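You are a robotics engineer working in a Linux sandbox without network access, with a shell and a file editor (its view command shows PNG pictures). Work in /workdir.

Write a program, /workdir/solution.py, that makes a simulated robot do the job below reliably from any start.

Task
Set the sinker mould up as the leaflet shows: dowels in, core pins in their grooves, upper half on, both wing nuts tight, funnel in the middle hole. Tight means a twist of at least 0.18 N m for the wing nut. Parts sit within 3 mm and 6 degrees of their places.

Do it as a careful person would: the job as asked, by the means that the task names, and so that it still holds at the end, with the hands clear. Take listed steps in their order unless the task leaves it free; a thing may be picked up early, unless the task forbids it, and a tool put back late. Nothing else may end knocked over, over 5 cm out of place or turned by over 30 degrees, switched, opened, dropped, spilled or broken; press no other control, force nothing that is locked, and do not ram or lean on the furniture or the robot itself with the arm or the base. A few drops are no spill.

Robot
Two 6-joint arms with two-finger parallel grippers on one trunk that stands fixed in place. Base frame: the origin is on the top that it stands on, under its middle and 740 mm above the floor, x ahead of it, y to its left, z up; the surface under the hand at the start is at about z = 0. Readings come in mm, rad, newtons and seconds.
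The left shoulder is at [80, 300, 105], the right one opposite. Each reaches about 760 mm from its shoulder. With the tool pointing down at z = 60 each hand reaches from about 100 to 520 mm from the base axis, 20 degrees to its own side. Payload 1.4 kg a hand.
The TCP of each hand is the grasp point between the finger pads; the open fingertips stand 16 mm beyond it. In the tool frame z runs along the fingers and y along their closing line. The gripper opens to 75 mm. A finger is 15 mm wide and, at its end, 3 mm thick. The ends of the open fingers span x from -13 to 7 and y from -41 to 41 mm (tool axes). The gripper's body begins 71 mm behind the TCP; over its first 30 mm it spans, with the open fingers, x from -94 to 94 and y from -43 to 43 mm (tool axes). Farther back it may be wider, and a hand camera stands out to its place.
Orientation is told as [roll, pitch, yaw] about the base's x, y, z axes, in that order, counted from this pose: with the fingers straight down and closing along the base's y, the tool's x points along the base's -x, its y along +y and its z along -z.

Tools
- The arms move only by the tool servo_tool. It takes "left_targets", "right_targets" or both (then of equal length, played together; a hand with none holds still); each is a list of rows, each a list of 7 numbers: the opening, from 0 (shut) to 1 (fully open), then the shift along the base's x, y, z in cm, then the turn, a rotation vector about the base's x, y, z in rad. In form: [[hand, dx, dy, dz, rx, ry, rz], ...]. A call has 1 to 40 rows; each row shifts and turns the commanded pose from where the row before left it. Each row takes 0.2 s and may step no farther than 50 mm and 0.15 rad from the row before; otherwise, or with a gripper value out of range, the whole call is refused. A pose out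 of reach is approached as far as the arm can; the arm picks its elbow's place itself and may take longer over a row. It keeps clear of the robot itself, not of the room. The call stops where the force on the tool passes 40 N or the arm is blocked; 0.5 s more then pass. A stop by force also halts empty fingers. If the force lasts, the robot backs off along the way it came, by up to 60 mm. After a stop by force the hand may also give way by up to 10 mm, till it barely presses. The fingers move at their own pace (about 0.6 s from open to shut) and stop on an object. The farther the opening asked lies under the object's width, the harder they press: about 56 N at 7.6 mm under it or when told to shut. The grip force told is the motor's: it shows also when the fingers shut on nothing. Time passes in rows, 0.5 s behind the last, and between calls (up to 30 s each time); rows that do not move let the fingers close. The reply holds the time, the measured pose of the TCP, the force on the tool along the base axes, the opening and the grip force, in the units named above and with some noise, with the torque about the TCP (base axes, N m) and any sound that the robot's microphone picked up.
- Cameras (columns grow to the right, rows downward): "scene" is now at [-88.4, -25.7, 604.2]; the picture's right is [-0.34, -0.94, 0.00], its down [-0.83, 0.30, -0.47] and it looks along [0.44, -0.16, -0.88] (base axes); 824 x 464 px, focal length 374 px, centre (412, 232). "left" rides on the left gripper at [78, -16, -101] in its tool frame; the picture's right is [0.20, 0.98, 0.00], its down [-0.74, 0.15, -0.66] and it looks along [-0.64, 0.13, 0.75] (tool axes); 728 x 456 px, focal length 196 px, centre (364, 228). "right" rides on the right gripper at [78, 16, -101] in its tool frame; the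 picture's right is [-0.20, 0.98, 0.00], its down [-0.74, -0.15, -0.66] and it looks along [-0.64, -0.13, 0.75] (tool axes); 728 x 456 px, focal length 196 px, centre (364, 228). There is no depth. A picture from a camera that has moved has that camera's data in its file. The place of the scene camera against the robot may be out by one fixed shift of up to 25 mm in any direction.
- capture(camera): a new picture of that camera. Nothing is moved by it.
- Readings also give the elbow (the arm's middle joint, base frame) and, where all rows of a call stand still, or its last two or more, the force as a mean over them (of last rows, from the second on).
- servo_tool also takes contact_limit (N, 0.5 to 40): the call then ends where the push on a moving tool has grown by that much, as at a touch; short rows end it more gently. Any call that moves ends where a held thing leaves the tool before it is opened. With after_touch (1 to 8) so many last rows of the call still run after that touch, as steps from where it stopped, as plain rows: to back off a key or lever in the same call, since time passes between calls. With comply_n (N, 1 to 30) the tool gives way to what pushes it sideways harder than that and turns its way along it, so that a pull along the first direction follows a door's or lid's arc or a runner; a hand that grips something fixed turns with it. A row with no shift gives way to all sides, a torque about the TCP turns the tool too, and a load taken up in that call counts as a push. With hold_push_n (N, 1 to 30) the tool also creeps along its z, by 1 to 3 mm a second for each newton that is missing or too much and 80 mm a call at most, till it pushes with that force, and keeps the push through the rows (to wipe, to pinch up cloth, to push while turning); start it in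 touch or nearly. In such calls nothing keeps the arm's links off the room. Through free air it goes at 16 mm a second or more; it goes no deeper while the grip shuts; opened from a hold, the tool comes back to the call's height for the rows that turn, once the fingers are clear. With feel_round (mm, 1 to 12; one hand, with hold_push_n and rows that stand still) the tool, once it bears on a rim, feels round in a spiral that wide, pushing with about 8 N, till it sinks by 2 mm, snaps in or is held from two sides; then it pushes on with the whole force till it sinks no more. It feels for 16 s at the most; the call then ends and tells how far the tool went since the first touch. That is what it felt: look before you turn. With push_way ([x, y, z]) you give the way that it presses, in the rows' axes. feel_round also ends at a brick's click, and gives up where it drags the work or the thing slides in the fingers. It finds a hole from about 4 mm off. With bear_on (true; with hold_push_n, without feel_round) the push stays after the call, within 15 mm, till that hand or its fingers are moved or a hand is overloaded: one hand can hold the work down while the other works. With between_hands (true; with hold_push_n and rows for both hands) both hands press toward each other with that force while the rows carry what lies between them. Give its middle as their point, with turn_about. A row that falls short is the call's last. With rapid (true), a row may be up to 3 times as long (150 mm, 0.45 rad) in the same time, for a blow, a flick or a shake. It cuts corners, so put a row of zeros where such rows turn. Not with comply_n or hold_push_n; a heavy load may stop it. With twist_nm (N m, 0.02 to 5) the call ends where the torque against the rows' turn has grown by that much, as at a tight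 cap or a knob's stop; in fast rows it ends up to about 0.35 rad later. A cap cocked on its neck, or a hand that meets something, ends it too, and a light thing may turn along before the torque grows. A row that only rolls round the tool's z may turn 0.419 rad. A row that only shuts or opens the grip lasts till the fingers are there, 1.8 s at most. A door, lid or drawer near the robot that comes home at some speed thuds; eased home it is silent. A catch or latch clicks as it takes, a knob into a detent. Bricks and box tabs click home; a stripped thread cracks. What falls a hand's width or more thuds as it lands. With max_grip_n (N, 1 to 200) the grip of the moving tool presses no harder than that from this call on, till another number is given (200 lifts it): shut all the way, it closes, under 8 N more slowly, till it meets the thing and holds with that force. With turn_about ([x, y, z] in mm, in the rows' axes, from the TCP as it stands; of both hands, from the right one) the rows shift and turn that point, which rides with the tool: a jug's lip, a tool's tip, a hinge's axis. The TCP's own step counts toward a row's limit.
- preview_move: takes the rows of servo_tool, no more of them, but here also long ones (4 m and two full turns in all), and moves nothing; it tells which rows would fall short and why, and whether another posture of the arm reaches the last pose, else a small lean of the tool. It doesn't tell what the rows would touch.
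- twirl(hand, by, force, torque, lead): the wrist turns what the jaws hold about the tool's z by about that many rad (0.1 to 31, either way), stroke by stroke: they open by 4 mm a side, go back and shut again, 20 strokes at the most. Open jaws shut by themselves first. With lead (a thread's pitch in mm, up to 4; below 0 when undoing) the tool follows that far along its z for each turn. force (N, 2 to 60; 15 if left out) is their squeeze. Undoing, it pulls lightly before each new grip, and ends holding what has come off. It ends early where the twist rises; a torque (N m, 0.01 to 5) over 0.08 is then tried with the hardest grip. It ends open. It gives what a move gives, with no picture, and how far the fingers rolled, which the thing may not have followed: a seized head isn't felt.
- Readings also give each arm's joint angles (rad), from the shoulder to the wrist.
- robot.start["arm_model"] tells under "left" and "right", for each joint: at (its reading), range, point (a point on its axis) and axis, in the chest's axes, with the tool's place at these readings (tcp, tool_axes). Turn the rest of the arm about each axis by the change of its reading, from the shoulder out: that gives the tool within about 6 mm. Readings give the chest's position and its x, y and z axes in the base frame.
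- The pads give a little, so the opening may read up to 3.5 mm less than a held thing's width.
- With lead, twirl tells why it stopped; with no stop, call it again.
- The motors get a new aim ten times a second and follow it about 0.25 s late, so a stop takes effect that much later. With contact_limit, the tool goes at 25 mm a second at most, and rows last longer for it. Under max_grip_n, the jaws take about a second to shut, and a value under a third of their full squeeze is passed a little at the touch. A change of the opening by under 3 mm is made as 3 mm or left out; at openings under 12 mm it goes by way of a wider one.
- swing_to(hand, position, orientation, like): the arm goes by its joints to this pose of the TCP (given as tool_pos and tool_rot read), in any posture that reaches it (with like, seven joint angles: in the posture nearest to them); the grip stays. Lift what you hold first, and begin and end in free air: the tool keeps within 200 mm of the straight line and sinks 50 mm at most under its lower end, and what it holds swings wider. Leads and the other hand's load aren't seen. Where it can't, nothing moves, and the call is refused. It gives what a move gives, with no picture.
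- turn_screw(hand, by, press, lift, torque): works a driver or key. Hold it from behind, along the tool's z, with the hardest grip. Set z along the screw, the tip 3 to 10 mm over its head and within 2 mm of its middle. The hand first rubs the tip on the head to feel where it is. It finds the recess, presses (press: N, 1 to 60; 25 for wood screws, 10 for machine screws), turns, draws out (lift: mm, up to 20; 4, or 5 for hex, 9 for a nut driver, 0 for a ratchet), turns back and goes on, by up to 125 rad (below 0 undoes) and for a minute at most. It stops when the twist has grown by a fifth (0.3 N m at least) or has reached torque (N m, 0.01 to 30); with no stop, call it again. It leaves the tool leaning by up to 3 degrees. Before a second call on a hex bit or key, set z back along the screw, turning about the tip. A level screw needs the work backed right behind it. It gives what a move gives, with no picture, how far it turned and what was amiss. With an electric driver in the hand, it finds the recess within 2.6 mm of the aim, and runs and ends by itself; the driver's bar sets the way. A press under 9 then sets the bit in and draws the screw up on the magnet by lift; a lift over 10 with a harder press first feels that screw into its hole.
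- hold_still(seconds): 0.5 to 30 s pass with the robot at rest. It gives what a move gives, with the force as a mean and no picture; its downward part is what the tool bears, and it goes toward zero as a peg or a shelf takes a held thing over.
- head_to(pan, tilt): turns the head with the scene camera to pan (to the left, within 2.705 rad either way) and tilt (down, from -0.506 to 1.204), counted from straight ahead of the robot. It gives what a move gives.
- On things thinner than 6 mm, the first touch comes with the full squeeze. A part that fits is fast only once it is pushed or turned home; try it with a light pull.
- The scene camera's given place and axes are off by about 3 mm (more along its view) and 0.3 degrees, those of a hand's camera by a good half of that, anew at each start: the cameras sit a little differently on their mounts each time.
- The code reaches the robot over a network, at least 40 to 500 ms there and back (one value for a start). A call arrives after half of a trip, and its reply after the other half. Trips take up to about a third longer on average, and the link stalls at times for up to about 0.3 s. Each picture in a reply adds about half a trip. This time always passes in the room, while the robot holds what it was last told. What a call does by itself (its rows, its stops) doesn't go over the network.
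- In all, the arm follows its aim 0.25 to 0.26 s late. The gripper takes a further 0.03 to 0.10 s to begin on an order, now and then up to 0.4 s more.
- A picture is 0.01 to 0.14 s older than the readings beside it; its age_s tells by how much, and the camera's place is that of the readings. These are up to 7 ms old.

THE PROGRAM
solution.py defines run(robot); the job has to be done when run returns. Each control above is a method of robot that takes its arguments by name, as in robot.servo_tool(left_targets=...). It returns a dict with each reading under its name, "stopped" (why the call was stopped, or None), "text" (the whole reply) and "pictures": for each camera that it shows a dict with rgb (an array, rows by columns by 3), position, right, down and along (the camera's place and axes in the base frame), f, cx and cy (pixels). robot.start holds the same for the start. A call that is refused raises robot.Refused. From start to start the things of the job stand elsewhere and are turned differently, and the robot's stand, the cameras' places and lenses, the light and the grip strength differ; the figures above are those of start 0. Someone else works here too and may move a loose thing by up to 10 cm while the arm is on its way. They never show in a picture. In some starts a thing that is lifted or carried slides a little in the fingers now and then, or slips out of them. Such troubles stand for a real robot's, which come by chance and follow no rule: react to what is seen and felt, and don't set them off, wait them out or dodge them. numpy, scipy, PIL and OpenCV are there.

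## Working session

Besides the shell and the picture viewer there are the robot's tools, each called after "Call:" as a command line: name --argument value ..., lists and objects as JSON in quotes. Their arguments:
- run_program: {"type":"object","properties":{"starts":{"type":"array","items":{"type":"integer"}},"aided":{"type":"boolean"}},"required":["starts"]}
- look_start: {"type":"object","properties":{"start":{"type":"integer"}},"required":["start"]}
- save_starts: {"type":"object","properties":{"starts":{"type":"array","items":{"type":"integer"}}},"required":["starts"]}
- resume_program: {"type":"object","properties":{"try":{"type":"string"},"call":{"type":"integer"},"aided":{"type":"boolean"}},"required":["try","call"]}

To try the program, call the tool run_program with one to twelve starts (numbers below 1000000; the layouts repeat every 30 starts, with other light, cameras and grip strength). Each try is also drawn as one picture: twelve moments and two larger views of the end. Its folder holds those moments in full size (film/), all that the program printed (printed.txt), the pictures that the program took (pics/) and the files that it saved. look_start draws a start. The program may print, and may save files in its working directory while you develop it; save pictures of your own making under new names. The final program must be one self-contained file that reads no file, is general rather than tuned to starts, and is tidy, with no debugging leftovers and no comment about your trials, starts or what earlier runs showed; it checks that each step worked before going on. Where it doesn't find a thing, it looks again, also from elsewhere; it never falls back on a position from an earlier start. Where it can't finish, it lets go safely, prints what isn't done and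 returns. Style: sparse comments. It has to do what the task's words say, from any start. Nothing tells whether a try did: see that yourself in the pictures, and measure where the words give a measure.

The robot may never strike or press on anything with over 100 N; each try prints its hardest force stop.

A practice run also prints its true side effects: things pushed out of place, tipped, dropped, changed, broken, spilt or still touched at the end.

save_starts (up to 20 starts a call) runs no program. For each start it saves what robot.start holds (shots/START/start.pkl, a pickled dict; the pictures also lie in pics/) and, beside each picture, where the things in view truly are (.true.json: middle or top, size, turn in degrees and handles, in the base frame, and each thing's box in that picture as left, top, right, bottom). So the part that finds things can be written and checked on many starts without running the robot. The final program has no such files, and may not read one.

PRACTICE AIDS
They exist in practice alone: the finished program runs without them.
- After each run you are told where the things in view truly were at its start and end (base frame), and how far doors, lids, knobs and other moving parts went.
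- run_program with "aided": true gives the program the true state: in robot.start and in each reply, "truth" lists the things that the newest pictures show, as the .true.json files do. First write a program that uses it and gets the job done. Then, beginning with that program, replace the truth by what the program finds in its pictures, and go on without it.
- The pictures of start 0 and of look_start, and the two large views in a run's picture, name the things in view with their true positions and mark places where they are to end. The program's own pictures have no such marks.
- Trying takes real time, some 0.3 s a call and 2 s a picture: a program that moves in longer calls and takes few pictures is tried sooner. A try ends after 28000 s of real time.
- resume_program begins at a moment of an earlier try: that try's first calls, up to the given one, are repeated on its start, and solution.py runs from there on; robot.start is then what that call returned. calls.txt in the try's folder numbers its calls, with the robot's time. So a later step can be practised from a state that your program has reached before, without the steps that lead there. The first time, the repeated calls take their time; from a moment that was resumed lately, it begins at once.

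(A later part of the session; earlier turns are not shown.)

```bash
cd /workdir && cat src/a_kin.py src/b_view.py src/c_board.py
```

```text
"""Sets up the sinker mould: dowels, core pins, upper half, wing nuts, funnel."""
import copy

import cv2
import numpy as np
from scipy.spatial import ConvexHull
from scipy.spatial.transform import Rotation

X, Y, Z = np.eye(3)
DOWN = np.diag([-1.0, 1.0, -1.0])
JOINTS = [0, 1, 3, 4, 5, 6]


class Trouble(Exception):
    pass


class NoWay(Trouble):
    pass


# ---------------------------------------------------------------- poses (single or stacked 4 x 4, in mm)

def vec(*a):
    return np.array(a, float)


def norm(v):
    return np.linalg.norm(v, axis=-1)


def unit(v):
    return np.asarray(v, float) / (norm(v)[..., None] + 1e-12)


def rot(w):
    w = np.asarray(w, float)
    if w.ndim == 1:
        return cv2.Rodrigues(w)[0]
    return Rotation.from_rotvec(w.reshape(-1, 3)).as_matrix().reshape(w.shape + (3,))


def about(axis, angle):
    return rot(np.multiply.outer(angle, axis))


def rotvec(R):
    return Rotation.from_matrix(R[..., :3, :3]).as_rotvec()


def pose(R=np.eye(3), p=(0, 0, 0)):
    T = np.zeros(np.broadcast_shapes(np.shape(R)[:-2], np.shape(p)[:-1]) + (4, 4))
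    T[..., :3, :3], T[..., :3, 3], T[..., 3, 3] = R, p, 1
    return T


def inv(T):
    R = np.swapaxes(T[..., :3, :3], -1, -2)
    return pose(R, -(R @ T[..., :3, 3:])[..., 0])


def apply(T, P):
    P = np.asarray(P, float)
    shift = T[..., :3, 3] if P.ndim == 1 else T[..., None, :3, 3]
    return P @ np.swapaxes(T[..., :3, :3], -1, -2) + shift


def shifted(T, d):
    return pose(T[..., :3, :3], T[..., :3, 3] + d)


def nudged(T, e):
    """T shifted by e[:3] and turned about its own origin by e[3:], both in the outer axes."""
    return pose(rot(e[..., 3:6]) @ T[..., :3, :3], T[..., :3, 3] + e[..., :3])


def gap_to(A, B):
    """The nudge that takes pose A to pose B."""
    return np.concatenate([B[..., :3, 3] - A[..., :3, 3], rotvec(B @ inv(A))], -1)


def swing(a, b):
    """The shortest turn that takes direction a to direction b."""
    return rot(unit(np.cross(a, b)) * np.arccos(np.clip(a @ b, -1, 1)))


def wrap(a, period=2 * np.pi):
    return (a + period / 2) % period - period / 2


def circle(n):
    return np.arange(n) * 2 * np.pi / n


def grid(*axes):
    return np.stack(np.meshgrid(*axes, indexing='ij'), -1).reshape(-1, len(axes)).astype(float)


def hand_pose(p, yaw=0.0, pitch=0.0):
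    """Fingers down, then pitched about the closing line and turned about the vertical."""
    return pose(about(Z, yaw) @ about(Y, pitch) @ DOWN, p)


class Chain:
    """Kinematics of one arm: base turn, three parallel joints, wrist bend, wrist roll."""

    def __init__(self, model, chest):
        self.at = np.array(model['at'])[JOINTS]
        self.lo, self.hi = np.array(model['range'])[JOINTS].T
        self.point = apply(chest, np.array(model['point'])[JOINTS])
        self.axis = unit(np.array(model['axis'])[JOINTS]) @ chest[:3, :3].T
        self.tool = chest @ pose(Rotation.from_matrix(np.array(model['tool_axes']).T).as_matrix(), model['tcp'])
        straight = vec(0, 0, np.pi / 2, 0, np.pi / 2, 0)
        links = self.links(straight)
        self.point = np.array([apply(L, p) for L, p in zip(links, self.point)])
        self.axis = np.array([L[:3, :3] @ a for L, a in zip(links, self.axis)])
        self.tool, self.at = links[-1] @ self.tool, straight
        self.wrist = vec(self.point[4, 0], self.point[0, 1], self.point[5, 2])
        self.wrist_in_tool = apply(inv(self.tool), self.wrist)

    def links(self, q):
        T, out = np.eye(4), []
        for k, (a, p) in enumerate(zip(self.axis, self.point)):
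            R = about(a, q[..., k] - self.at[k])
            T = T @ pose(R, p - R @ p)
            out.append(T)
        return out

    def fk(self, q):
        return self.links(q)[-1] @ self.tool

    def jacobian(self, q):
        links = self.links(q)
        tcp = (links[-1] @ self.tool)[:3, 3]
        axes = np.array([L[:3, :3] @ a for L, a in zip(links, self.axis)])
        points = np.array([apply(L, p) for L, p in zip(links, self.point)])
        return np.vstack([np.cross(axes, tcp - points).T, axes.T])

    def ik(self, T):
        """Elbow-up joint angles for a tool pose; beyond the arm's length the elbow comes out straight."""
        w = apply(T, self.wrist_in_tool) - self.point[0]
        turn = np.arctan2(w[..., 1], w[..., 0])
        R = about(Z, -turn) @ T[..., :3, :3]
        pitch = wrap(np.arctan2(-R[..., 2, 2], R[..., 0, 2]))
        bend = np.arcsin(np.clip(R[..., 1, 2], -1, 1))
        rest = np.swapaxes(about(Y, pitch) @ about(Z, bend) @ self.tool[:3, :3], -1, -2) @ R
        roll = np.arctan2(rest[..., 1, 0], rest[..., 0, 0])
        w = np.stack([norm(w[..., :2]), 0 * turn, w[..., 2]], -1) + self.point[0]
        d = w - about(Y, pitch) @ (self.wrist - self.point[3]) - self.point[1]
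        upper, fore = self.point[2] - self.point[1], self.point[3] - self.point[2]
        a, b, c = (norm(v[..., ::2]) for v in (upper, fore, d))
        elbow = np.arccos(np.clip((c * c - a * a - b * b) / (2 * a * b), -1, 1))
        lean = np.arctan2(d[..., 0], d[..., 2]) - np.arctan2(b * np.sin(elbow), a + b * np.cos(elbow))
        q2 = lean - np.arctan2(upper[0], upper[2])
        q3 = lean + elbow - np.arctan2(fore[0], fore[2]) - q2
        return self.at + np.stack([turn * self.axis[0, 2], q2, q3, pitch - q2 - q3, bend * self.axis[4, 2],
                                   roll * np.sign(self.axis[5] @ self.tool[:3, 2])], -1)

    def margin(self, q):
        """How far (rad) the tightest joint is from its end; below 0 out of reach."""
        return np.minimum(np.minimum(q - self.lo, self.hi - q).min(-1), q[..., 2] - 0.55)


# Colour steps (inside minus outside) that mark each kind of edge.
BRIGHT, DARK = vec(0.2, 0.4, 0.4), vec(-0.33, -0.33, -0.33)
METAL_ON_MAT, WOOD_ON_MAT, MAT_ON_WOOD, DARK_ON_MAT = vec(-0.3, 0.5, 0.6), vec(-0.3, 1.2, 0), vec(0.8, -1.6, 0.8), vec(-1, 0.5, 0)
MAT_COLOUR = vec(125, 72, 56)

# A finger in the tool frame, level by level: z, its thickness, and x of the edge away from the camera.
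FINGER = vec((14.6, 2.1, -7.0), (6.6, 3.6, -14.5), (-1.4, 5.1, -20.7), (-9.4, 6.3, -25.9), (-17.4, 9.0, -31.2),
             (-27.4, 13.3, -37.8), (-37.4, 17.4, -66.0), (-47.4, 21.6, -90.0), (-66.0, 25.0, -94.0))
FINGER_FRONT, PAD_GIVE = 6.55, 0.6


class Edges:
    """Points on edges with their tangents, outward directions and colour steps."""

    def __init__(self, rows=()):
        self.rows = np.array(rows, float).reshape(-1, 15)

    def __add__(self, other):
        return Edges(np.vstack([self.rows, other.rows]))

    def __getitem__(self, keep):
        return Edges(self.rows[keep])

    point = property(lambda self: self.rows[:, 0:3])
    tangent = property(lambda self: self.rows[:, 3:6])
    outward = property(lambda self: self.rows[:, 6:9])
    step = property(lambda self: self.rows[:, 9:12])
    facing = property(lambda self: self.rows[:, 12:15])

    def moved(self, T):
        rows = self.rows.copy()
        rows[:, :3] = apply(T, self.point)
        for k in (3, 6, 12):
            rows[:, k:k + 3] = rows[:, k:k + 3] @ T[:3, :3].T
        return Edges(rows)


def line(a, b, outward, step, n, facing=(0, 0, 0)):
    a, b = vec(*a), vec(*b)
    return Edges([[*(a + (b - a) * (i + 0.5) / n), *unit(b - a), *outward, *step, *facing] for i in range(n)])


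def rectangle(x0, x1, y0, y1, z, step, n, facing=0):
    """With facing 1 (-1) an edge counts only while its side face is seen (hidden)."""
    sides = [((x0, y0, z), (x0, y1, z), -X, n[1]), ((x1, y0, z), (x1, y1, z), X, n[1]),
             ((x0, y0, z), (x1, y0, z), -Y, n[0]), ((x0, y1, z), (x1, y1, z), Y, n[0])]
    return sum((line(a, b, out, step, k, out * facing) for a, b, out, k in sides), Edges())


def ellipse(centre, rx, ry, step, n=12, skip=2.0):
    rows = []
    for t in (np.arange(n) + 0.5) * 2 * np.pi / n:
        c, s = np.cos(t), np.sin(t)
        if abs(c) < skip:
            rows.append([*(vec(*centre) + (rx * c, ry * s, 0)), *unit((-rx * s, ry * c, 0)),
                         *unit((ry * c, rx * s, 0)), *step, 0, 0, 0])
    return Edges(rows)


def box(x0, x1, y0, y1, z0, z1, T=np.eye(4)):
    return T @ pose(p=((x0 + x1) / 2, (y0 + y1) / 2, (z0 + z1) / 2)), vec(x1 - x0, y1 - y0, z1 - z0) / 2


def blocked(eye, P, boxes):
    """Which points lie behind one of the boxes."""
    out = np.zeros(len(P), bool)
    for T, half in boxes:
        B = inv(T)
        o, d = apply(B, eye), (P - eye) @ B[:3, :3].T + 1e-9
        t0, t1 = (0.6 - half - o) / d, (half - 0.6 - o) / d
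        near, far = np.minimum(t0, t1).max(1), np.maximum(t0, t1).min(1)
        out |= (near < far) & (near < 1) & (far > 0)
    return out


def camera_pose(picture):
    R = np.array([picture['right'], picture['down'], picture['along']]).T
    return pose(Rotation.from_matrix(R).as_matrix(), picture['position'])


def sample(image, uv):
    flat = uv.reshape(-1, uv.shape[-2], 2).astype(np.float32)
    out = cv2.remap(image, flat[..., 0], flat[..., 1], cv2.INTER_LINEAR, borderMode=cv2.BORDER_REPLICATE)
    return out.reshape(uv.shape[:-1] + image.shape[2:])


class View:
    """A picture together with the pose T of its camera."""

    def __init__(self, picture, T):
        self.picture, self.rgb = picture, cv2.GaussianBlur(picture['rgb'].astype(np.float32), (0, 0), 0.6)
        self.f, self.centre = picture['f'], vec(picture['cx'] - 0.5, picture['cy'])
        self.size = vec(*self.rgb.shape[1::-1])
        self.T, self.tool, self.maps, self.whole = T, None, {}, self
        self.hidden = np.zeros(self.rgb.shape[:2], np.uint8)

    def project(self, P, T=None):
        Q = apply(inv(self.T if T is None else T), P)
        return self.f * Q[..., :2] / np.maximum(Q[..., 2:], 1e-3) + self.centre

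    def rays(self, uv):
        d = (np.asarray(uv, float) - self.centre) / self.f
        return np.concatenate([d, np.ones_like(d[..., :1])], -1) @ self.T[:3, :3].T

    def on_plane(self, uv, z):
        d = self.rays(uv)
        return self.T[:3, 3] + d * (z - self.T[2, 3]) / np.minimum(d[..., 2:], -1e-3)

    def shows(self, P, border=3):
        uv = self.project(P)
        ok = np.all((uv > border) & (uv < self.size - 1 - border), axis=-1)
        ij = np.clip(uv, 0, self.size - 1).astype(int)
        return ok & (self.hidden[ij[..., 1], ij[..., 0]] == 0)

    def balance(self, spots, gains):
        """Scale the colours so that the mat has its own at these spots; with few in view, keep the old gains."""
        spots = spots[self.shows(spots)]
        if len(spots) > 60:
            colours = sample(self.rgb, self.project(spots))
            gains = MAT_COLOUR / np.median(colours[colours[:, 0] >= np.median(colours[:, 0]) * 0.85], axis=0)
        self.rgb *= np.float32(gains)
        return gains

    def fill(self, mask, P, value=1):
        Q = apply(inv(self.T), P)
        if (Q[:, 2] > 8).sum() >= 3:
            hull = cv2.convexHull(np.round(self.project(P[Q[:, 2] > 8]) * 16).astype(np.int32))
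            cv2.fillConvexPoly(mask, hull, value, shift=4)

    def hide_hand(self, tool, gap):
        self.tool, self.gap = tool, gap
        for s in (1, -1):
            for levels in (FINGER[:4], FINGER[3:6], FINGER[5:]):
                corners = [(x, s * (gap / 2 + PAD_GIVE + y), z) for z, thick, back in levels
                           for x, y in ((FINGER_FRONT, 0), (FINGER_FRONT, thick + max(0, -z - 30) / 8), (back, 0))]
                self.fill(self.hidden, apply(tool, corners))
        self.fill(self.hidden, apply(tool, [(x, y, z) for x in (-60, 12) for y in (-56, 56) for z in (-62, -200)]))
        self.hidden = cv2.dilate(self.hidden, np.ones((4, 4), np.uint8))

    def visible(self, edges, boxes=()):
        eye = self.T[:3, 3]
        keep = self.shows(edges.point) & (np.sum((eye - edges.point) * edges.facing, 1) >= 0)
        edges = edges[keep]
        return edges[~blocked(eye, edges.point, boxes)]

    def match(self, edges, reach, least=2.5, image=None):
        """Look across each edge for its colour step: gives points, image normals and found pixels."""
        uv = self.project(edges.point)
        along = self.project(edges.point + 0.2 * edges.tangent) - uv
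        along /= np.linalg.norm(along, axis=1, keepdims=True) + 1e-9
        normal = along[:, ::-1] * (1, -1)
        side = np.sum((self.project(edges.point + 0.2 * edges.outward) - uv) * normal, 1)
        normal *= np.where(side < 0, -1, 1)[:, None]
        if not len(uv):
            return edges.point, normal, uv
        s = np.arange(-reach - 1.5, reach + 1.6, 0.5)
        grid = uv[:, None] + s[:, None] * normal[:, None]
        image = self.rgb if image is None else image
        profile = sum(sample(image, grid + k * along[:, None]) for k in (-1, 0, 1)) / 3
        level = np.einsum('nsc,nc->ns', profile, edges.step) if profile.ndim == 3 else profile
        response, s = level[:, :-4] - level[:, 4:], s[2:-2]
        peak = (response[:, 1:-1] >= response[:, :-2]) & (response[:, 1:-1] > response[:, 2:])
        score = np.where(peak, np.minimum(response[:, 1:-1], 12 * least), 0) * np.exp(-(s[1:-1] / (reach + 1)) ** 2)
        k, i = score.argmax(1) + 1, np.arange(len(uv))
        a, b, c = response[i, k - 1], response[i, k], response[i, k + 1]
        found = uv + (s[k] + 0.25 * (a - c) / np.minimum(a - 2 * b + c, -1e-6))[:, None] * normal
        ij = np.clip(found, 0, self.size - 1).astype(int)
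        ok = (score.max(1) > 0) & (b > least) & (self.hidden[ij[:, 1], ij[:, 0]] == 0)
        return edges.point[ok], normal[ok], found[ok]

    def misfit(self, P, normal, found, about):
        """Pixel errors, and their change when the points are nudged about a centre."""
        Q = apply(inv(self.T), P)
        r = np.sum((self.f * Q[:, :2] / Q[:, 2:] + self.centre - found) * normal, 1)
        g = self.f / Q[:, 2:] * np.c_[normal, -np.sum(normal * Q[:, :2], 1) / Q[:, 2]] @ self.T[:3, :3].T
        return r, np.c_[g, np.cross(P - about, g)]


def robust_step(r, J, scale, info, offset, noise=0.7):
    """One weighted Gauss-Newton step with a prior of the given information, now off by offset."""
    w = np.maximum(1 - (r / scale) ** 2, 0) ** 2 / noise ** 2
    H = (J.T * w) @ J
    return -np.linalg.solve(H + info, (J.T * w) @ r + info @ offset), H


def register(view, edges, boxes, sigma=(4, 0.02), reaches=(7, 4, 2.5, 1.5)):
    """Move the view's camera till the edges fit. Gives the share that fits and the information."""
    start, info = view.T, np.diag(np.repeat(sigma, 3) ** -2.0)
    for reach in reaches:
        seen = view.visible(edges, boxes)
        found = view.match(seen, reach)
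        for scale in (1.5, 1.0, 0.7, 0.7):
            r, J = view.misfit(*found, view.T[:3, 3])
            e, H = robust_step(r, -J, max(scale * reach, 1.3), info, gap_to(start, view.T))
            view.T = nudged(view.T, e)
    good = int(np.sum(np.abs(r) < 1))
    return good, len(seen.rows), H


def search(view, edges, boxes, shift, turn, enough=0.8):
    """Register from many starting guesses and keep the best."""
    start, best = view.T, (-1, view.T)
    ways = [np.zeros(3), *np.eye(3), *-np.eye(3)]
    for e in (np.r_[shift * a, turn * b] for b in ways for a in ways):
        view.T = nudged(start, e)
        good, seen, _ = register(view, edges, boxes, (max(shift, 3), max(turn, 0.01)), (14, 9, 6, 4, 2.5, 1.5))
        if good > best[0]:
            best = (good, view.T)
        if good > 150 and good > enough * seen:
            break
    view.T = best[1]
    return register(view, edges, boxes, (10, 0.05), (3, 2, 1.5))


def finger_edges(gap):
    edges, y = Edges(), gap / 2 + PAD_GIVE
    for s in (1, -1):
        for k, ((z0, t0, b0), (z1, t1, b1)) in enumerate(zip(FINGER[:7], FINGER[1:8])):
            edges += line((FINGER_FRONT, s * (y + t0), z0), (FINGER_FRONT, s * (y + t1), z1), s * Y, DARK, 5)
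            if k < 5:
                edges += line((b0, s * y, z0), (b1, s * y, z1), -X, DARK, 5)
        edges += line((FINGER_FRONT, s * (y + 0.3), 14.6), (FINGER_FRONT, s * (y + 1.7), 14.6), Z, DARK, 3)
    return edges


# The casting board's own frame: origin on the table under its middle, x away from the robot, y to the left.
BOARD_TOP, MOULD_TOP, UPPER_TOP, STUD_TOP, MOULD_X = 14.0, 52.0, 70.0, 84.0, -60.0
DOWEL_HOLES = [vec(MOULD_X - 16 * s, 68 * s) for s in (-1, 1)]
STUDS = [vec(MOULD_X, 85 * s) for s in (-1, 1)]
GROOVES = [-49.5, -16.5, 16.5, 49.5]
PIN_RESTS = [(x, y) for x in (-73, 42) for y in (160, 210)]
UPPER_REST = pose(p=(65, 0, 30))
UPPER_SEAT = pose(p=(MOULD_X, 0, MOULD_TOP + 9))


def board_edges():
    edges = rectangle(-147, 147, -262, 262, 13.5, MAT_ON_WOOD, (50, 90))
    edges += rectangle(-125.9, -22.5, -117.4, 117.4, 29.7, DARK_ON_MAT, (20, 40), -1)
    edges += rectangle(-125.9, -22.5, -117.4, 117.4, 13.5, DARK_ON_MAT, (20, 40), 1)
    edges += rectangle(50, 100, -210, -160, 25.9, WOOD_ON_MAT, (12, 12))
    edges += ellipse((75, -185, 25.9), 8.5, 8.5, -WOOD_ON_MAT)
    edges += rectangle(-105, -65, -235, -145, 24, WOOD_ON_MAT, (10, 22))
    for y in (-165, -215):
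        edges += ellipse((-85, y, 24), 6.6, 6.6, -WOOD_ON_MAT)
    for y in (-66, 66):
        edges += rectangle(30, 100, y - 3, y + 3, 21, WOOD_ON_MAT, (20, 0), -1)
    for y in (-165, -232):
        edges += ellipse((-5, y, 21.5), 3.2, 3.2, WOOD_ON_MAT, 8)
    return edges


def mould_edges():
    edges = rectangle(MOULD_X - 28.2, MOULD_X + 28.2, -99.2, 99.2, MOULD_TOP, BRIGHT, (14, 44))
    for y in GROOVES:
        edges += ellipse((-62, y, MOULD_TOP), 16.4, 9.3, DARK, 24, 0.9)
    return edges


def upper_edges():
    edges = rectangle(-28.2, 28.2, -99.2, 99.2, 9, METAL_ON_MAT, (14, 44)) + ellipse((0, 0, 9), 8.1, 8.1, DARK)
    for s in (1, -1):
        edges += ellipse((-16 * s, 68 * s, 9), 6.1, 6.1, DARK) + ellipse((0, 85 * s, 9), 4.3, 4.3, DARK)
    return edges


def fixtures():
    """What stands fixed on the board, as boxes with their sorts."""
    metal = [box(-126, -22, -118, 118, 0, 29.7), box(MOULD_X - 28, MOULD_X + 28, -99, 99, 0, MOULD_TOP),
             box(-122, -116, -64, 64, 0, 45), box(MOULD_X - 14, MOULD_X + 14, -116, 116, 0, 41)]
    studs = [box(x - 4, x + 4, y - 4, y + 4, MOULD_TOP, STUD_TOP) for x, y in STUDS]
    wood = [box(-150, 150, -265, 265, -20, BOARD_TOP), box(50, 100, -210, -160, 0, 25.9), box(-105, -65, -235, -145, 0, 24)]
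    for x, y in PIN_RESTS:
        wood += [box(x - 39, x - 33, y - 10.5, y + 10.5, 0, 28), box(x + 27.5, x + 33.5, y - 6, y + 6, 0, 28)]
    wood += [box(30, 100, y - 3, y + 3, 0, 21) for y in (-66, 66)] + [box(-8, -2, y - 3, y + 3, 0, 21.5) for y in (-165, -232)]
    return [(solid, sort) for solids, sort in ((metal, 'grey'), (studs, 'stud'), (wood, 'wood')) for solid in solids]
```

```bash
cd /workdir && cat src/d_parts.py src/e_find.py
```

```text
# ---------------------------------------------------------------- the loose parts; each has its axis along z

def lathe(*profile, n=20):
    return np.array([(r * np.cos(t), r * np.sin(t), z) for r, z in profile for t in circle(n)])


def skin(piece, step):
    """Points about a step apart on a convex piece."""
    faces = ConvexHull(piece).equations
    P = grid(*(np.linspace(a, b, int((b - a) / step) + 2) for a, b in zip(piece.min(0), piece.max(0))))
    height = P @ faces[:, :3].T + faces[:, 3]
    face, height = faces[height.argmax(1), :3], height.max(1)
    return (P - height[:, None] * face)[abs(height) < 0.45 * step]


def resting(pieces, up):
    """The pose in which a part lies on z = 0 with this direction of its own upward."""
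    R = about(Y, np.pi) if up[2] < -0.99 else swing(unit(up), Z)
    return pose(R, (0, 0, -(np.vstack(pieces) @ R.T)[:, 2].min()))


def degrees(first, last, step):
    return np.radians(np.arange(first, last + step / 2, step))


def grips(anchor, closing, width, leans, pads, cost=0.0):
    """Tool poses in a part's frame, with a point (x, z) of the pad at the anchor, leaning about the closing line."""
    return [(pose(swing(Y, closing) @ about(Y, lean) @ DOWN, anchor) @ pose(p=(-x, 0, -z)), width, cost + extra)
            for lean in leans for x, z, extra in pads]


class Kind:
    """Convex pieces, resting poses, symmetries and grips of one sort of part."""

    def __init__(self, name, colour, pieces, ups, spins, force, holds, ends=1):
        self.name, self.colour, self.pieces, self.force = name, colour, pieces, force
        self.mistaken = ('grey', 'dark', 'blue') if colour in ('grey', 'dark') else (colour,)
        self.points = np.vstack(pieces)
        self.radius, self.mark = norm(self.points).max(), -27.5 * Z * (colour == 'blue')
        self.cloud = np.vstack([skin(piece, 4 + self.radius / 10) for piece in pieces])
        self.rests = [resting(pieces, vec(*up)) for up in ups]
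        self.round, self.sure = spins > 2, 0.55
        self.alike = np.array([pose(about(X, a) @ about(Z, b)) for a in circle(ends) for b in circle(spins)])
        self.grips, self.widths, self.costs = (np.array(column) for column in zip(*holds))


PADS = [(0, 7, 0.0), (0, 9.5, 0.3), (1.5, 10, 0.5), (-1.5, 10, 0.5), (2, 11.5, 1.2), (-2, 11.5, 1.2)]
ALL_ROUND = degrees(-180, 172.5, 7.5)
WING = vec((6.5, -9), (13, -6.5), (19.5, 1.5), (19.5, 4), (17.5, 9.5), (14.5, 10.5), (10, 8.5), (6.5, 1.5))

DOWEL = Kind('dowel', 'grey', [lathe((5, -14), (6, -13), (6, 13), (5, 14))], [(0, 0, 1), (1, 0, 0)], 24, 60,
             grips((0, 0, 6.5), Y, 12, degrees(-90, 90, 7.5), PADS) +
             grips((0, 0, 9), Y, 12, degrees(-90, 90, 7.5), PADS, 0.4), ends=2)
FUNNEL = Kind('funnel', 'dark', [lathe((6.8, -19), (7.9, -11)), lathe((10.2, -11), (18.3, 7.5), (18.8, 19), n=32)],
              [(0, 0, 1), (0.906, 0, 0.423), (0, 0, -1)], 24, 25, grips((0, 0, 13), Y, 37.5, ALL_ROUND, PADS[:1]))
NUT = Kind('wing nut', 'brass', [lathe((7.8, -10.5), (6.3, 1.5))] +
           [np.array([(s * x, y, z) for x, z in WING for y in (-1.5, 1.5)]) for s in (1, -1)],
           [(0, 0, 1), (0, 1, 0), (0, 0, -1)], 2, 25,
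           grips((0, 0, 3.5), X, 39, ALL_ROUND, PADS))
PIN = Kind('core pin', 'blue', [lathe((6, -41.5), (7, -40.5), (7, -13.5)), lathe((6, -13.5), (6, -7.5)),
                                lathe((2.5, -7.5), (2.5, 41.5), n=12)], [(0.998, 0, -0.06)], 36, 60,
           grips((0, 0, -23), Y, 14, np.r_[degrees(-130, -50, 10), degrees(50, 130, 10)], [(0, 9, 0), (0, 11, 0.3)]))
UPPER = Kind('upper half', 'grey', [grid((-28, 28), (-99, 99), (-9, 9))], [(0, 0, 1)], 2, 200,
             grips((0, 0, 4), X, 56, degrees(-30, 30, 7.5), [(0, 11, 0)]))


SEATS = {DOWEL: [pose(p=(x, y, MOULD_TOP + 2)) for x, y in DOWEL_HOLES],
         PIN: [pose(about(Y, np.pi / 2), (-81.3, y, MOULD_TOP)) for y in GROOVES],
         UPPER: [UPPER_SEAT],
         NUT: [pose(p=(x, y, UPPER_TOP + 10.5)) for x, y in STUDS],
         FUNNEL: [pose(p=(MOULD_X, 0, UPPER_TOP + 11))]}
STORED = {PIN: [pose(about(Y, np.pi / 2), (x, y, 28)) for x, y in PIN_RESTS], UPPER: [UPPER_REST]}


def homes(kind):
    """The poses in which the fixtures can hold a part of this kind."""
    heights = {DOWEL: (0, 5, 10), NUT: (0, 3.5, 7, 12)}.get(kind, [0])
    return STORED.get(kind, []) + [shifted(seat, z * Z) @ pose(about(Z, yaw)) for seat in SEATS[kind] for z in heights
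                                   for yaw in (degrees(0, 165, 15) if kind is NUT else [0])]


class Part:
    def __init__(self, kind, T):
        self.kind, self.T, self.views = kind, T, []
        self.handled = self.tight = self.done = False

    @property
    def place(self):
        return self.T[:3, 3]

    @property
    def mark(self):
        return apply(self.T, self.kind.mark)


# ---------------------------------------------------------------- what the hands must keep clear of

def hand_cloud(gap):
    """Points on the hand's surface, in the tool frame."""
    points = []
    for z in (14, 9, 4, -2, -8, -14, -20, -27, -34, -41, -48, -56):
        thick, back = (np.interp(-z, -FINGER[:, 0], FINGER[:, k]) for k in (1, 2))
        for x in np.linspace(7, back, int((7 - back) / (4 if z > 0 else 8)) + 2):
            outer = gap / 2 + 1.2 + thick * np.interp(x, (back, 0), (0.6, 1))
            points += [(x, s * y, z) for s in (1, -1) for y in (gap / 2, outer)]
    body = grid(np.linspace(-94, 12, 9), np.linspace(-56, 56, 9), [-62])
    rails = grid((-94, -44, 12), (-57, 0, 57), (-80, -105))
    camera = grid((20, 35, 50, 65, 80, 97), (-29, -15, 0, 15, 29), (-97, -120))
    wrist = lathe((42, -130), (45, -165), (80, -185), (80, -215), n=12) - 44 * X
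    return np.vstack([points, body, rails, camera, wrist])


class Relief:
    """The height of everything on the table, also widened by several radii."""

    RADII, REACH = (0, 2, 4, 7, 11, 16), vec(450, 650)

    def __init__(self, solids, leaflet):
        height = np.zeros((2 * self.REACH).astype(int), np.float32)
        for P in sorted(solids, key=lambda P: P[:, 2].max()):
            hull = cv2.convexHull(np.round((P[:, :2] + self.REACH)[:, ::-1] * 4).astype(np.int32))
            cv2.fillConvexPoly(height, hull, float(max(P[:, 2].max(), 0)), shift=2)
        if leaflet is not None:
            x, y = np.indices(height.shape, np.float32) - np.float32(self.REACH + leaflet[:2, 3])[:, None, None]
            deep, across = x * leaflet[0, 0] + y * leaflet[1, 0], x * leaflet[0, 1] + y * leaflet[1, 1]
            sheet = np.where((deep > -3) & (abs(across) < 215), np.minimum(deep * 1.45 + 10, 270), 0)
            height = np.maximum(height, sheet.astype(np.float32))
        self.maps = [height]
        for k in range(self.RADII[-1]):
            height = cv2.dilate(height, cv2.getStructuringElement((cv2.MORPH_CROSS, cv2.MORPH_RECT)[k % 2], (3, 3)))
            if k + 1 in self.RADII:
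                self.maps.append(height)

    def cell(self, P):
        i, j = (np.clip(P[..., k] + self.REACH[k] + 0.5, 0, 2 * self.REACH[k] - 1).astype(np.int32) for k in (0, 1))
        return i * self.maps[0].shape[1] + j

    def height(self, P, radius=0):
        return self.maps[self.RADII.index(radius)].take(self.cell(P))

    def headroom(self, T, cloud, radii):
        """For each radius, the cloud's least height over what lies that near; more is asked far from the TCP."""
        out = np.zeros((len(radii), len(T)))
        for k in range(0, len(T), 500):
            P = apply(T[k:k + 500].astype(np.float32), cloud)
            cell, z = self.cell(P), P[..., 2] - 0.05 * np.maximum(norm(cloud) - 45, 0)
            out[:, k:k + 500] = [np.min(z - self.maps[self.RADII.index(r)].take(cell), -1) for r in radii]
        return out


def corners(solid):
    T, half = solid
    return apply(T, grid((-1, 1), (-1, 1), (-1, 1)) * half)


# ---------------------------------------------------------------- seeing the loose parts

def ramp(x, zero, one):
    return np.clip((x - zero) / (one - zero), 0, 1)


def likeness(view, kind):
    """How much each pixel has the kind's colour, from 0 to 1."""
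    if kind not in view.maps:
        r, g, b = np.moveaxis(view.rgb + 6, -1, 0)
        warm, level = np.log(r / b), (r + g + b) / 3
        if kind is NUT:
            on_metal = np.zeros_like(view.hidden)
            view.fill(on_metal, grid((MOULD_X - 26, MOULD_X + 26), (-97, 97), (MOULD_TOP, UPPER_TOP)))
            like = ramp(np.log(g / b) + 0.3 * on_metal, 0.5, 0.8)
            like = np.maximum(like, ramp(g, 190, 215) * cv2.dilate(like, np.ones((5, 5), np.uint8)))
        elif kind is PIN:
            like = ramp((b - g) / np.maximum(cv2.dilate(b - g, np.ones((7, 7), np.uint8)), 45), 0.2, 0.8)
        elif kind is FUNNEL:
            like = np.maximum(ramp(warm, 0.5, 0.2) * ramp(level, 125, 95), ramp(r, 60, 40))
        else:
            like = ramp(warm, 0.48, 0.16) * ramp(level, 35, 55)
        view.maps[kind] = like.astype(np.float32)
    return view.maps[kind]


def coloured(kind, T):
    """The pieces of a part that show its colour. A dowel's lower sides only mirror what is round it."""
    if kind is DOWEL:
        if abs(T[2, 2]) > 0.7:
            return [apply(T, lathe((5.3, 14 * np.sign(T[2, 2]))))]
        return [apply(T, lathe((4.5, -13.7), (4.5, 13.7))) + 2 * Z]
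    return [apply(T, piece) for piece in kind.pieces[:1 if kind is PIN else None]]


def outline(view, pieces):
    """The edges of the silhouette of convex pieces."""
    rows, hulls = [], []
    for P in pieces:
        uv = view.project(P)
        corner = cv2.convexHull(uv.astype(np.float32), returnPoints=False)[:, 0]
        a, b = P[corner], P[np.roll(corner, -1)]
        ends = np.cumsum(norm(b - a))
        s = np.arange(0.5, ends[-1], max(1.3, ends[-1] / 120))
        k = np.searchsorted(ends, s)
        tangent = unit(b - a)[k]
        point = b[k] - (ends[k] - s)[:, None] * tangent
        outward = unit(np.cross(tangent, point - view.T[:3, 3]))
        outward *= np.sign(np.sum(outward * (point - P.mean(0)), 1))[:, None]
        rows.append(np.c_[point, tangent, outward, np.zeros((len(s), 6))])
        hulls.append((uv[corner], unit(uv[np.roll(corner, -1)] - uv[corner])[:, ::-1] * (1, -1)))
    for i, own in enumerate(rows):
        uv = view.project(own[:, :3] + 0.8 * own[:, 6:9])
        covered = [np.all(np.sum((uv[:, None] - a) * n, -1) < 0, 1) for j, (a, n) in enumerate(hulls) if j != i]
        rows[i] = own[~np.any(covered, 0)] if covered else own
    return Edges(np.vstack(rows))


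def masked(view, kind, solids, centre=None):
    """A copy of the view that leaves out what has the kind's colour too, or stands in front of the centre."""
    out = copy.copy(view)
    out.hidden = np.zeros_like(view.hidden)
    probes = None if centre is None else centre + kind.radius * 0.5 * vec(X, -X, Y, -Y, 0 * Z)
    for points, colour, solid in solids:
        if colour in kind.mistaken or (solid and probes is not None and blocked(view.T[:3, 3], probes, [solid]).any()):
            view.fill(out.hidden, points)
    out.hidden = cv2.dilate(out.hidden, np.ones((4, 4), np.uint8)) | view.hidden
    return out


def overlap(view, kind, pieces):
    """Pixel counts (right colour in the silhouette, seen in it, stray round it, unseen) and where the colour pulls."""
    uvs = [view.project(P) for P in pieces]
    pad = int(5 * view.f / max(apply(inv(view.T), pieces[0][0])[2], 40)) + 2
    low = np.clip(np.vstack(uvs).min(0) - pad, 0, view.size).astype(int)
    high = np.clip(np.vstack(uvs).max(0) + pad + 1, 0, view.size).astype(int)
    if np.any(high <= low):
        return np.zeros(4), np.zeros(2)
    window = np.s_[low[1]:high[1], low[0]:high[0]]
    tells = view.hidden[window] == 0
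    inside = np.zeros(tells.shape, np.uint8)
    for uv in uvs:
        cv2.fillConvexPoly(inside, cv2.convexHull(np.round((uv - low) * 16).astype(np.int32)), 1, shift=4)
    near = cv2.dilate(inside, np.ones((2 * pad + 1, 2 * pad + 1), np.uint8))
    whole = inside.sum()
    like, inside = likeness(view, kind)[window] * near * tells, (inside * tells).astype(np.float32)
    hit, a, b = np.sum(like * inside), cv2.moments(inside), cv2.moments(like)
    pull = vec(b['m10'], b['m01']) / max(b['m00'], 1) - vec(a['m10'], a['m01']) / max(a['m00'], 1)
    return vec(hit, a['m00'], b['m00'] - hit, whole - a['m00']), pull * (min(a['m00'], b['m00']) > 4)


def markings(kind, T):
    """Edges on a part that has to be told from the mould, whose colour it shares; else None."""
    if kind is UPPER:
        return upper_edges().moved(T)
    if kind is DOWEL and abs(T[2, 2]) > 0.9 and T[2, 3] > MOULD_TOP - 3:
        return ellipse((0, 0, 14 * np.sign(T[2, 2])), 4.4, 4.4, BRIGHT, 32).moved(T)
    return None


def matches(view, kind, T, reach):
    """The part's edges that should show in the view, and those found there."""
    edges = markings(kind, T)
    if edges is not None:
        view, middle = view.whole, edges.point.mean(0)
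        edges = view.visible(edges)
        if kind is UPPER:
            return edges, view.match(edges, reach)
        face = np.median(sample(view.rgb, view.project(middle + lathe((1.2, 0), (2.5, 0), n=8))), axis=0)
        unlike = cv2.transform(cv2.absdiff(view.rgb, (*map(float, face), 0)), np.full((1, 3), 1 / 3))
        return edges, view.match(edges, reach, 0.2, 1 / (1 + (unlike / 10) ** 2))
    edges = view.visible(outline(view, coloured(kind, T)))
    return edges, view.match(edges, reach, 0.2, likeness(view, kind))


def edge_share(views, kind, T):
    fitting = seen = 0
    for view in views:
        edges, found = matches(view, kind, T, 1.5)
        fitting, seen = fitting + np.sum(abs(view.misfit(*found, T[:3, 3])[0]) < 1), seen + len(edges.rows)
    return fitting / (seen + 5)


def agreement(views, kind, T):
    """How well a part at T explains the views, from 0 to 1."""
    if markings(kind, T) is not None:
        return edge_share(views, kind, T)
    patches = [(kind, coloured(kind, T))] + [(NUT, [apply(T, PIN.pieces[1])])] * (kind is PIN)
    hit, area, stray, unseen = np.sum([overlap(view, *patch)[0] for view in views for patch in patches], 0)
    return hit / (area + stray + 0.15 * unseen + 8)


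def centred(views, kind, T, rise):
    """T shifted so that the silhouettes sit on the coloured patches; rise is how free its height is."""
    pieces, rows, wanted = coloured(kind, T), [np.diag([0.05, 0.05, 1 / rise])], [np.zeros(3)]
    for view in views:
        pull = overlap(view, kind, pieces)[1]
        if pull.any():
            middle = pieces[0].mean(0)
            rows.append((view.project(middle + np.eye(3)) - view.project(middle)).T)
            wanted.append(pull)
    return shifted(T, np.linalg.lstsq(np.vstack(rows), np.concatenate(wanted), rcond=None)[0])


def fit(views, kind, T, sigma, axes=np.eye(3), reaches=(4, 2.5, 1.5)):
    """Refine a pose by edges. sigma says how far it may go in shift and turn, along the given axes."""
    start, both = T, np.kron(np.eye(2), axes)
    info = both @ np.diag(np.array(sigma, float) ** -2) @ both.T
    for reach in reaches:
        found = [matches(view, kind, T, reach)[1] for view in views]
        anchor = inv(T)
        for scale in (2.0, 1.2, 0.8):
            parts = [view.misfit(apply(T @ anchor, P), n, uv, T[:3, 3]) for view, (P, n, uv) in zip(views, found)]
            r, J = (np.concatenate(column) for column in zip(*parts))
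            T = nudged(T, robust_step(r, J, max(scale * reach, 1.8), info, gap_to(start, T), 1.5)[0])
    return T


RESTING, ROLLING = (20, 20, 0.15, 0.003, 0.003, 1), (20, 20, 0.15, 0.2, 0.003, 1)
FREE, NEAR, THREADED = (20, 20, 10, 1, 1, 1), (4, 4, 3, 0.05, 0.05, 0.2), (0.3, 0.3, 2, 0.01, 0.01, 0.15)


def grounded(kind, T, relief):
    """T raised or lowered till the part touches what is under it."""
    P = apply(T, kind.points * (0.9, 0.9, 1))
    return shifted(T, Z * np.max(relief.height(P) - apply(T, kind.points)[:, 2]))


def locate(views, kind, spot, relief, likely=()):
    """The best pose for a part whose colour shows near the spot, and its agreement with the views."""
    levels = np.unique(relief.height(spot + lathe((0, 0), (min(0.6 * kind.radius, 14), 0), n=8)).round())
    tries = [(shifted(pose(about(Z, yaw)) @ rest, level * Z), RESTING) for level in levels[:3]
             for rest in kind.rests for yaw in circle(1 if kind.round and abs(rest[2, 2]) > 0.99 else 18)]
    if kind is NUT:
        tries += [(pose(about(Z, a) @ about(X, b) @ about(Z, c), (levels[0] + 10) * Z), FREE)
                  for a, b, c in grid(circle(12), degrees(30, 150, 30), degrees(-30, 30, 30))]
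    ranked = []
    for T, sigma in tries:
        T = centred(views, kind, shifted(T, (spot - apply(T, kind.mark)) * (1, 1, 0)), sigma[2] / 10)
        ranked.append((agreement(views, kind, T) + 0.05 * (sigma is RESTING), T, sigma))
    results = [(0, None)]
    for _, T, sigma in sorted(ranked, key=lambda row: -row[0])[:6]:
        T = centred(views, kind, T, sigma[2] / 10)
        if kind is NUT and sigma is RESTING and abs(T[2, 2]) < 0.1:
            T = fit(views, kind, T, ROLLING, np.c_[T[:3, 2], np.cross(Z, T[:3, 2]), Z])
        else:
            T = fit(views, kind, T, sigma)
        loose = [(fit(views, kind, T, FREE, reaches=(3, 2, 1.5)), 0.03 if kind is NUT else 0.06)]
        for T, doubt in [(T, 0.02 * (sigma is FREE))] + loose * (kind is not DOWEL and len(views) > 1):
            doubt += 0.03 * max(abs(grounded(kind, T, relief)[2, 3] - T[2, 3]) - 2, 0)
            results.append((agreement(views, kind, T) - doubt, T))
    held = [T for T in homes(kind) if norm((apply(T, kind.mark) - spot)[:2]) < 14 + 80 * (kind is UPPER)]
    for T in sorted(held, key=lambda T: -agreement(views, kind, T))[:3]:
        T = fit(views, kind, T, THREADED if kind is NUT else NEAR)
        results.append((agreement(views, kind, T) + 0.05, T))
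    for T in likely:
        T = fit(views, kind, T, NEAR)
        results.append((agreement(views, kind, T) - 0.05, T))
    return max(results, key=lambda row: row[0])


def hot_spots(views, kind, relief, cells, count=6):
    """Places where several views show a patch of the kind's colour and size."""
    sizes = {DOWEL: ((28, 5), (8, 7)), NUT: ((9, 10),), FUNNEL: ((18, 15), (32, 15)), PIN: ((8, 8),), UPPER: ((18, 30),)}
    ground, best = relief.height(cells), np.zeros(len(cells))
    for height, radius in sizes[kind]:
        P, total, weight = cells + np.outer(ground + height, Z), 0, 0
        for view in views:
            like, scale = likeness(view, kind) * (view.hidden == 0), view.f / norm(P - view.T[:3, 3])
            uv, size = view.project(P).reshape(-1, 100, 2), radius * np.percentile(scale, 97)
            inner, outer = (sample(cv2.GaussianBlur(like, (0, 0), k * size), uv).ravel() for k in (0.5, 2))
            w = view.shows(P) * scale ** 2
            total, weight = total + w * (inner - outer), weight + w
        best = np.maximum(best, total / (weight + 0.2))
    spots = []
    while len(spots) < count and best.max() > 0.12:
        spots.append(cells[best.argmax()])
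        best[norm(cells - spots[-1]) < kind.radius] = 0
    return spots
```

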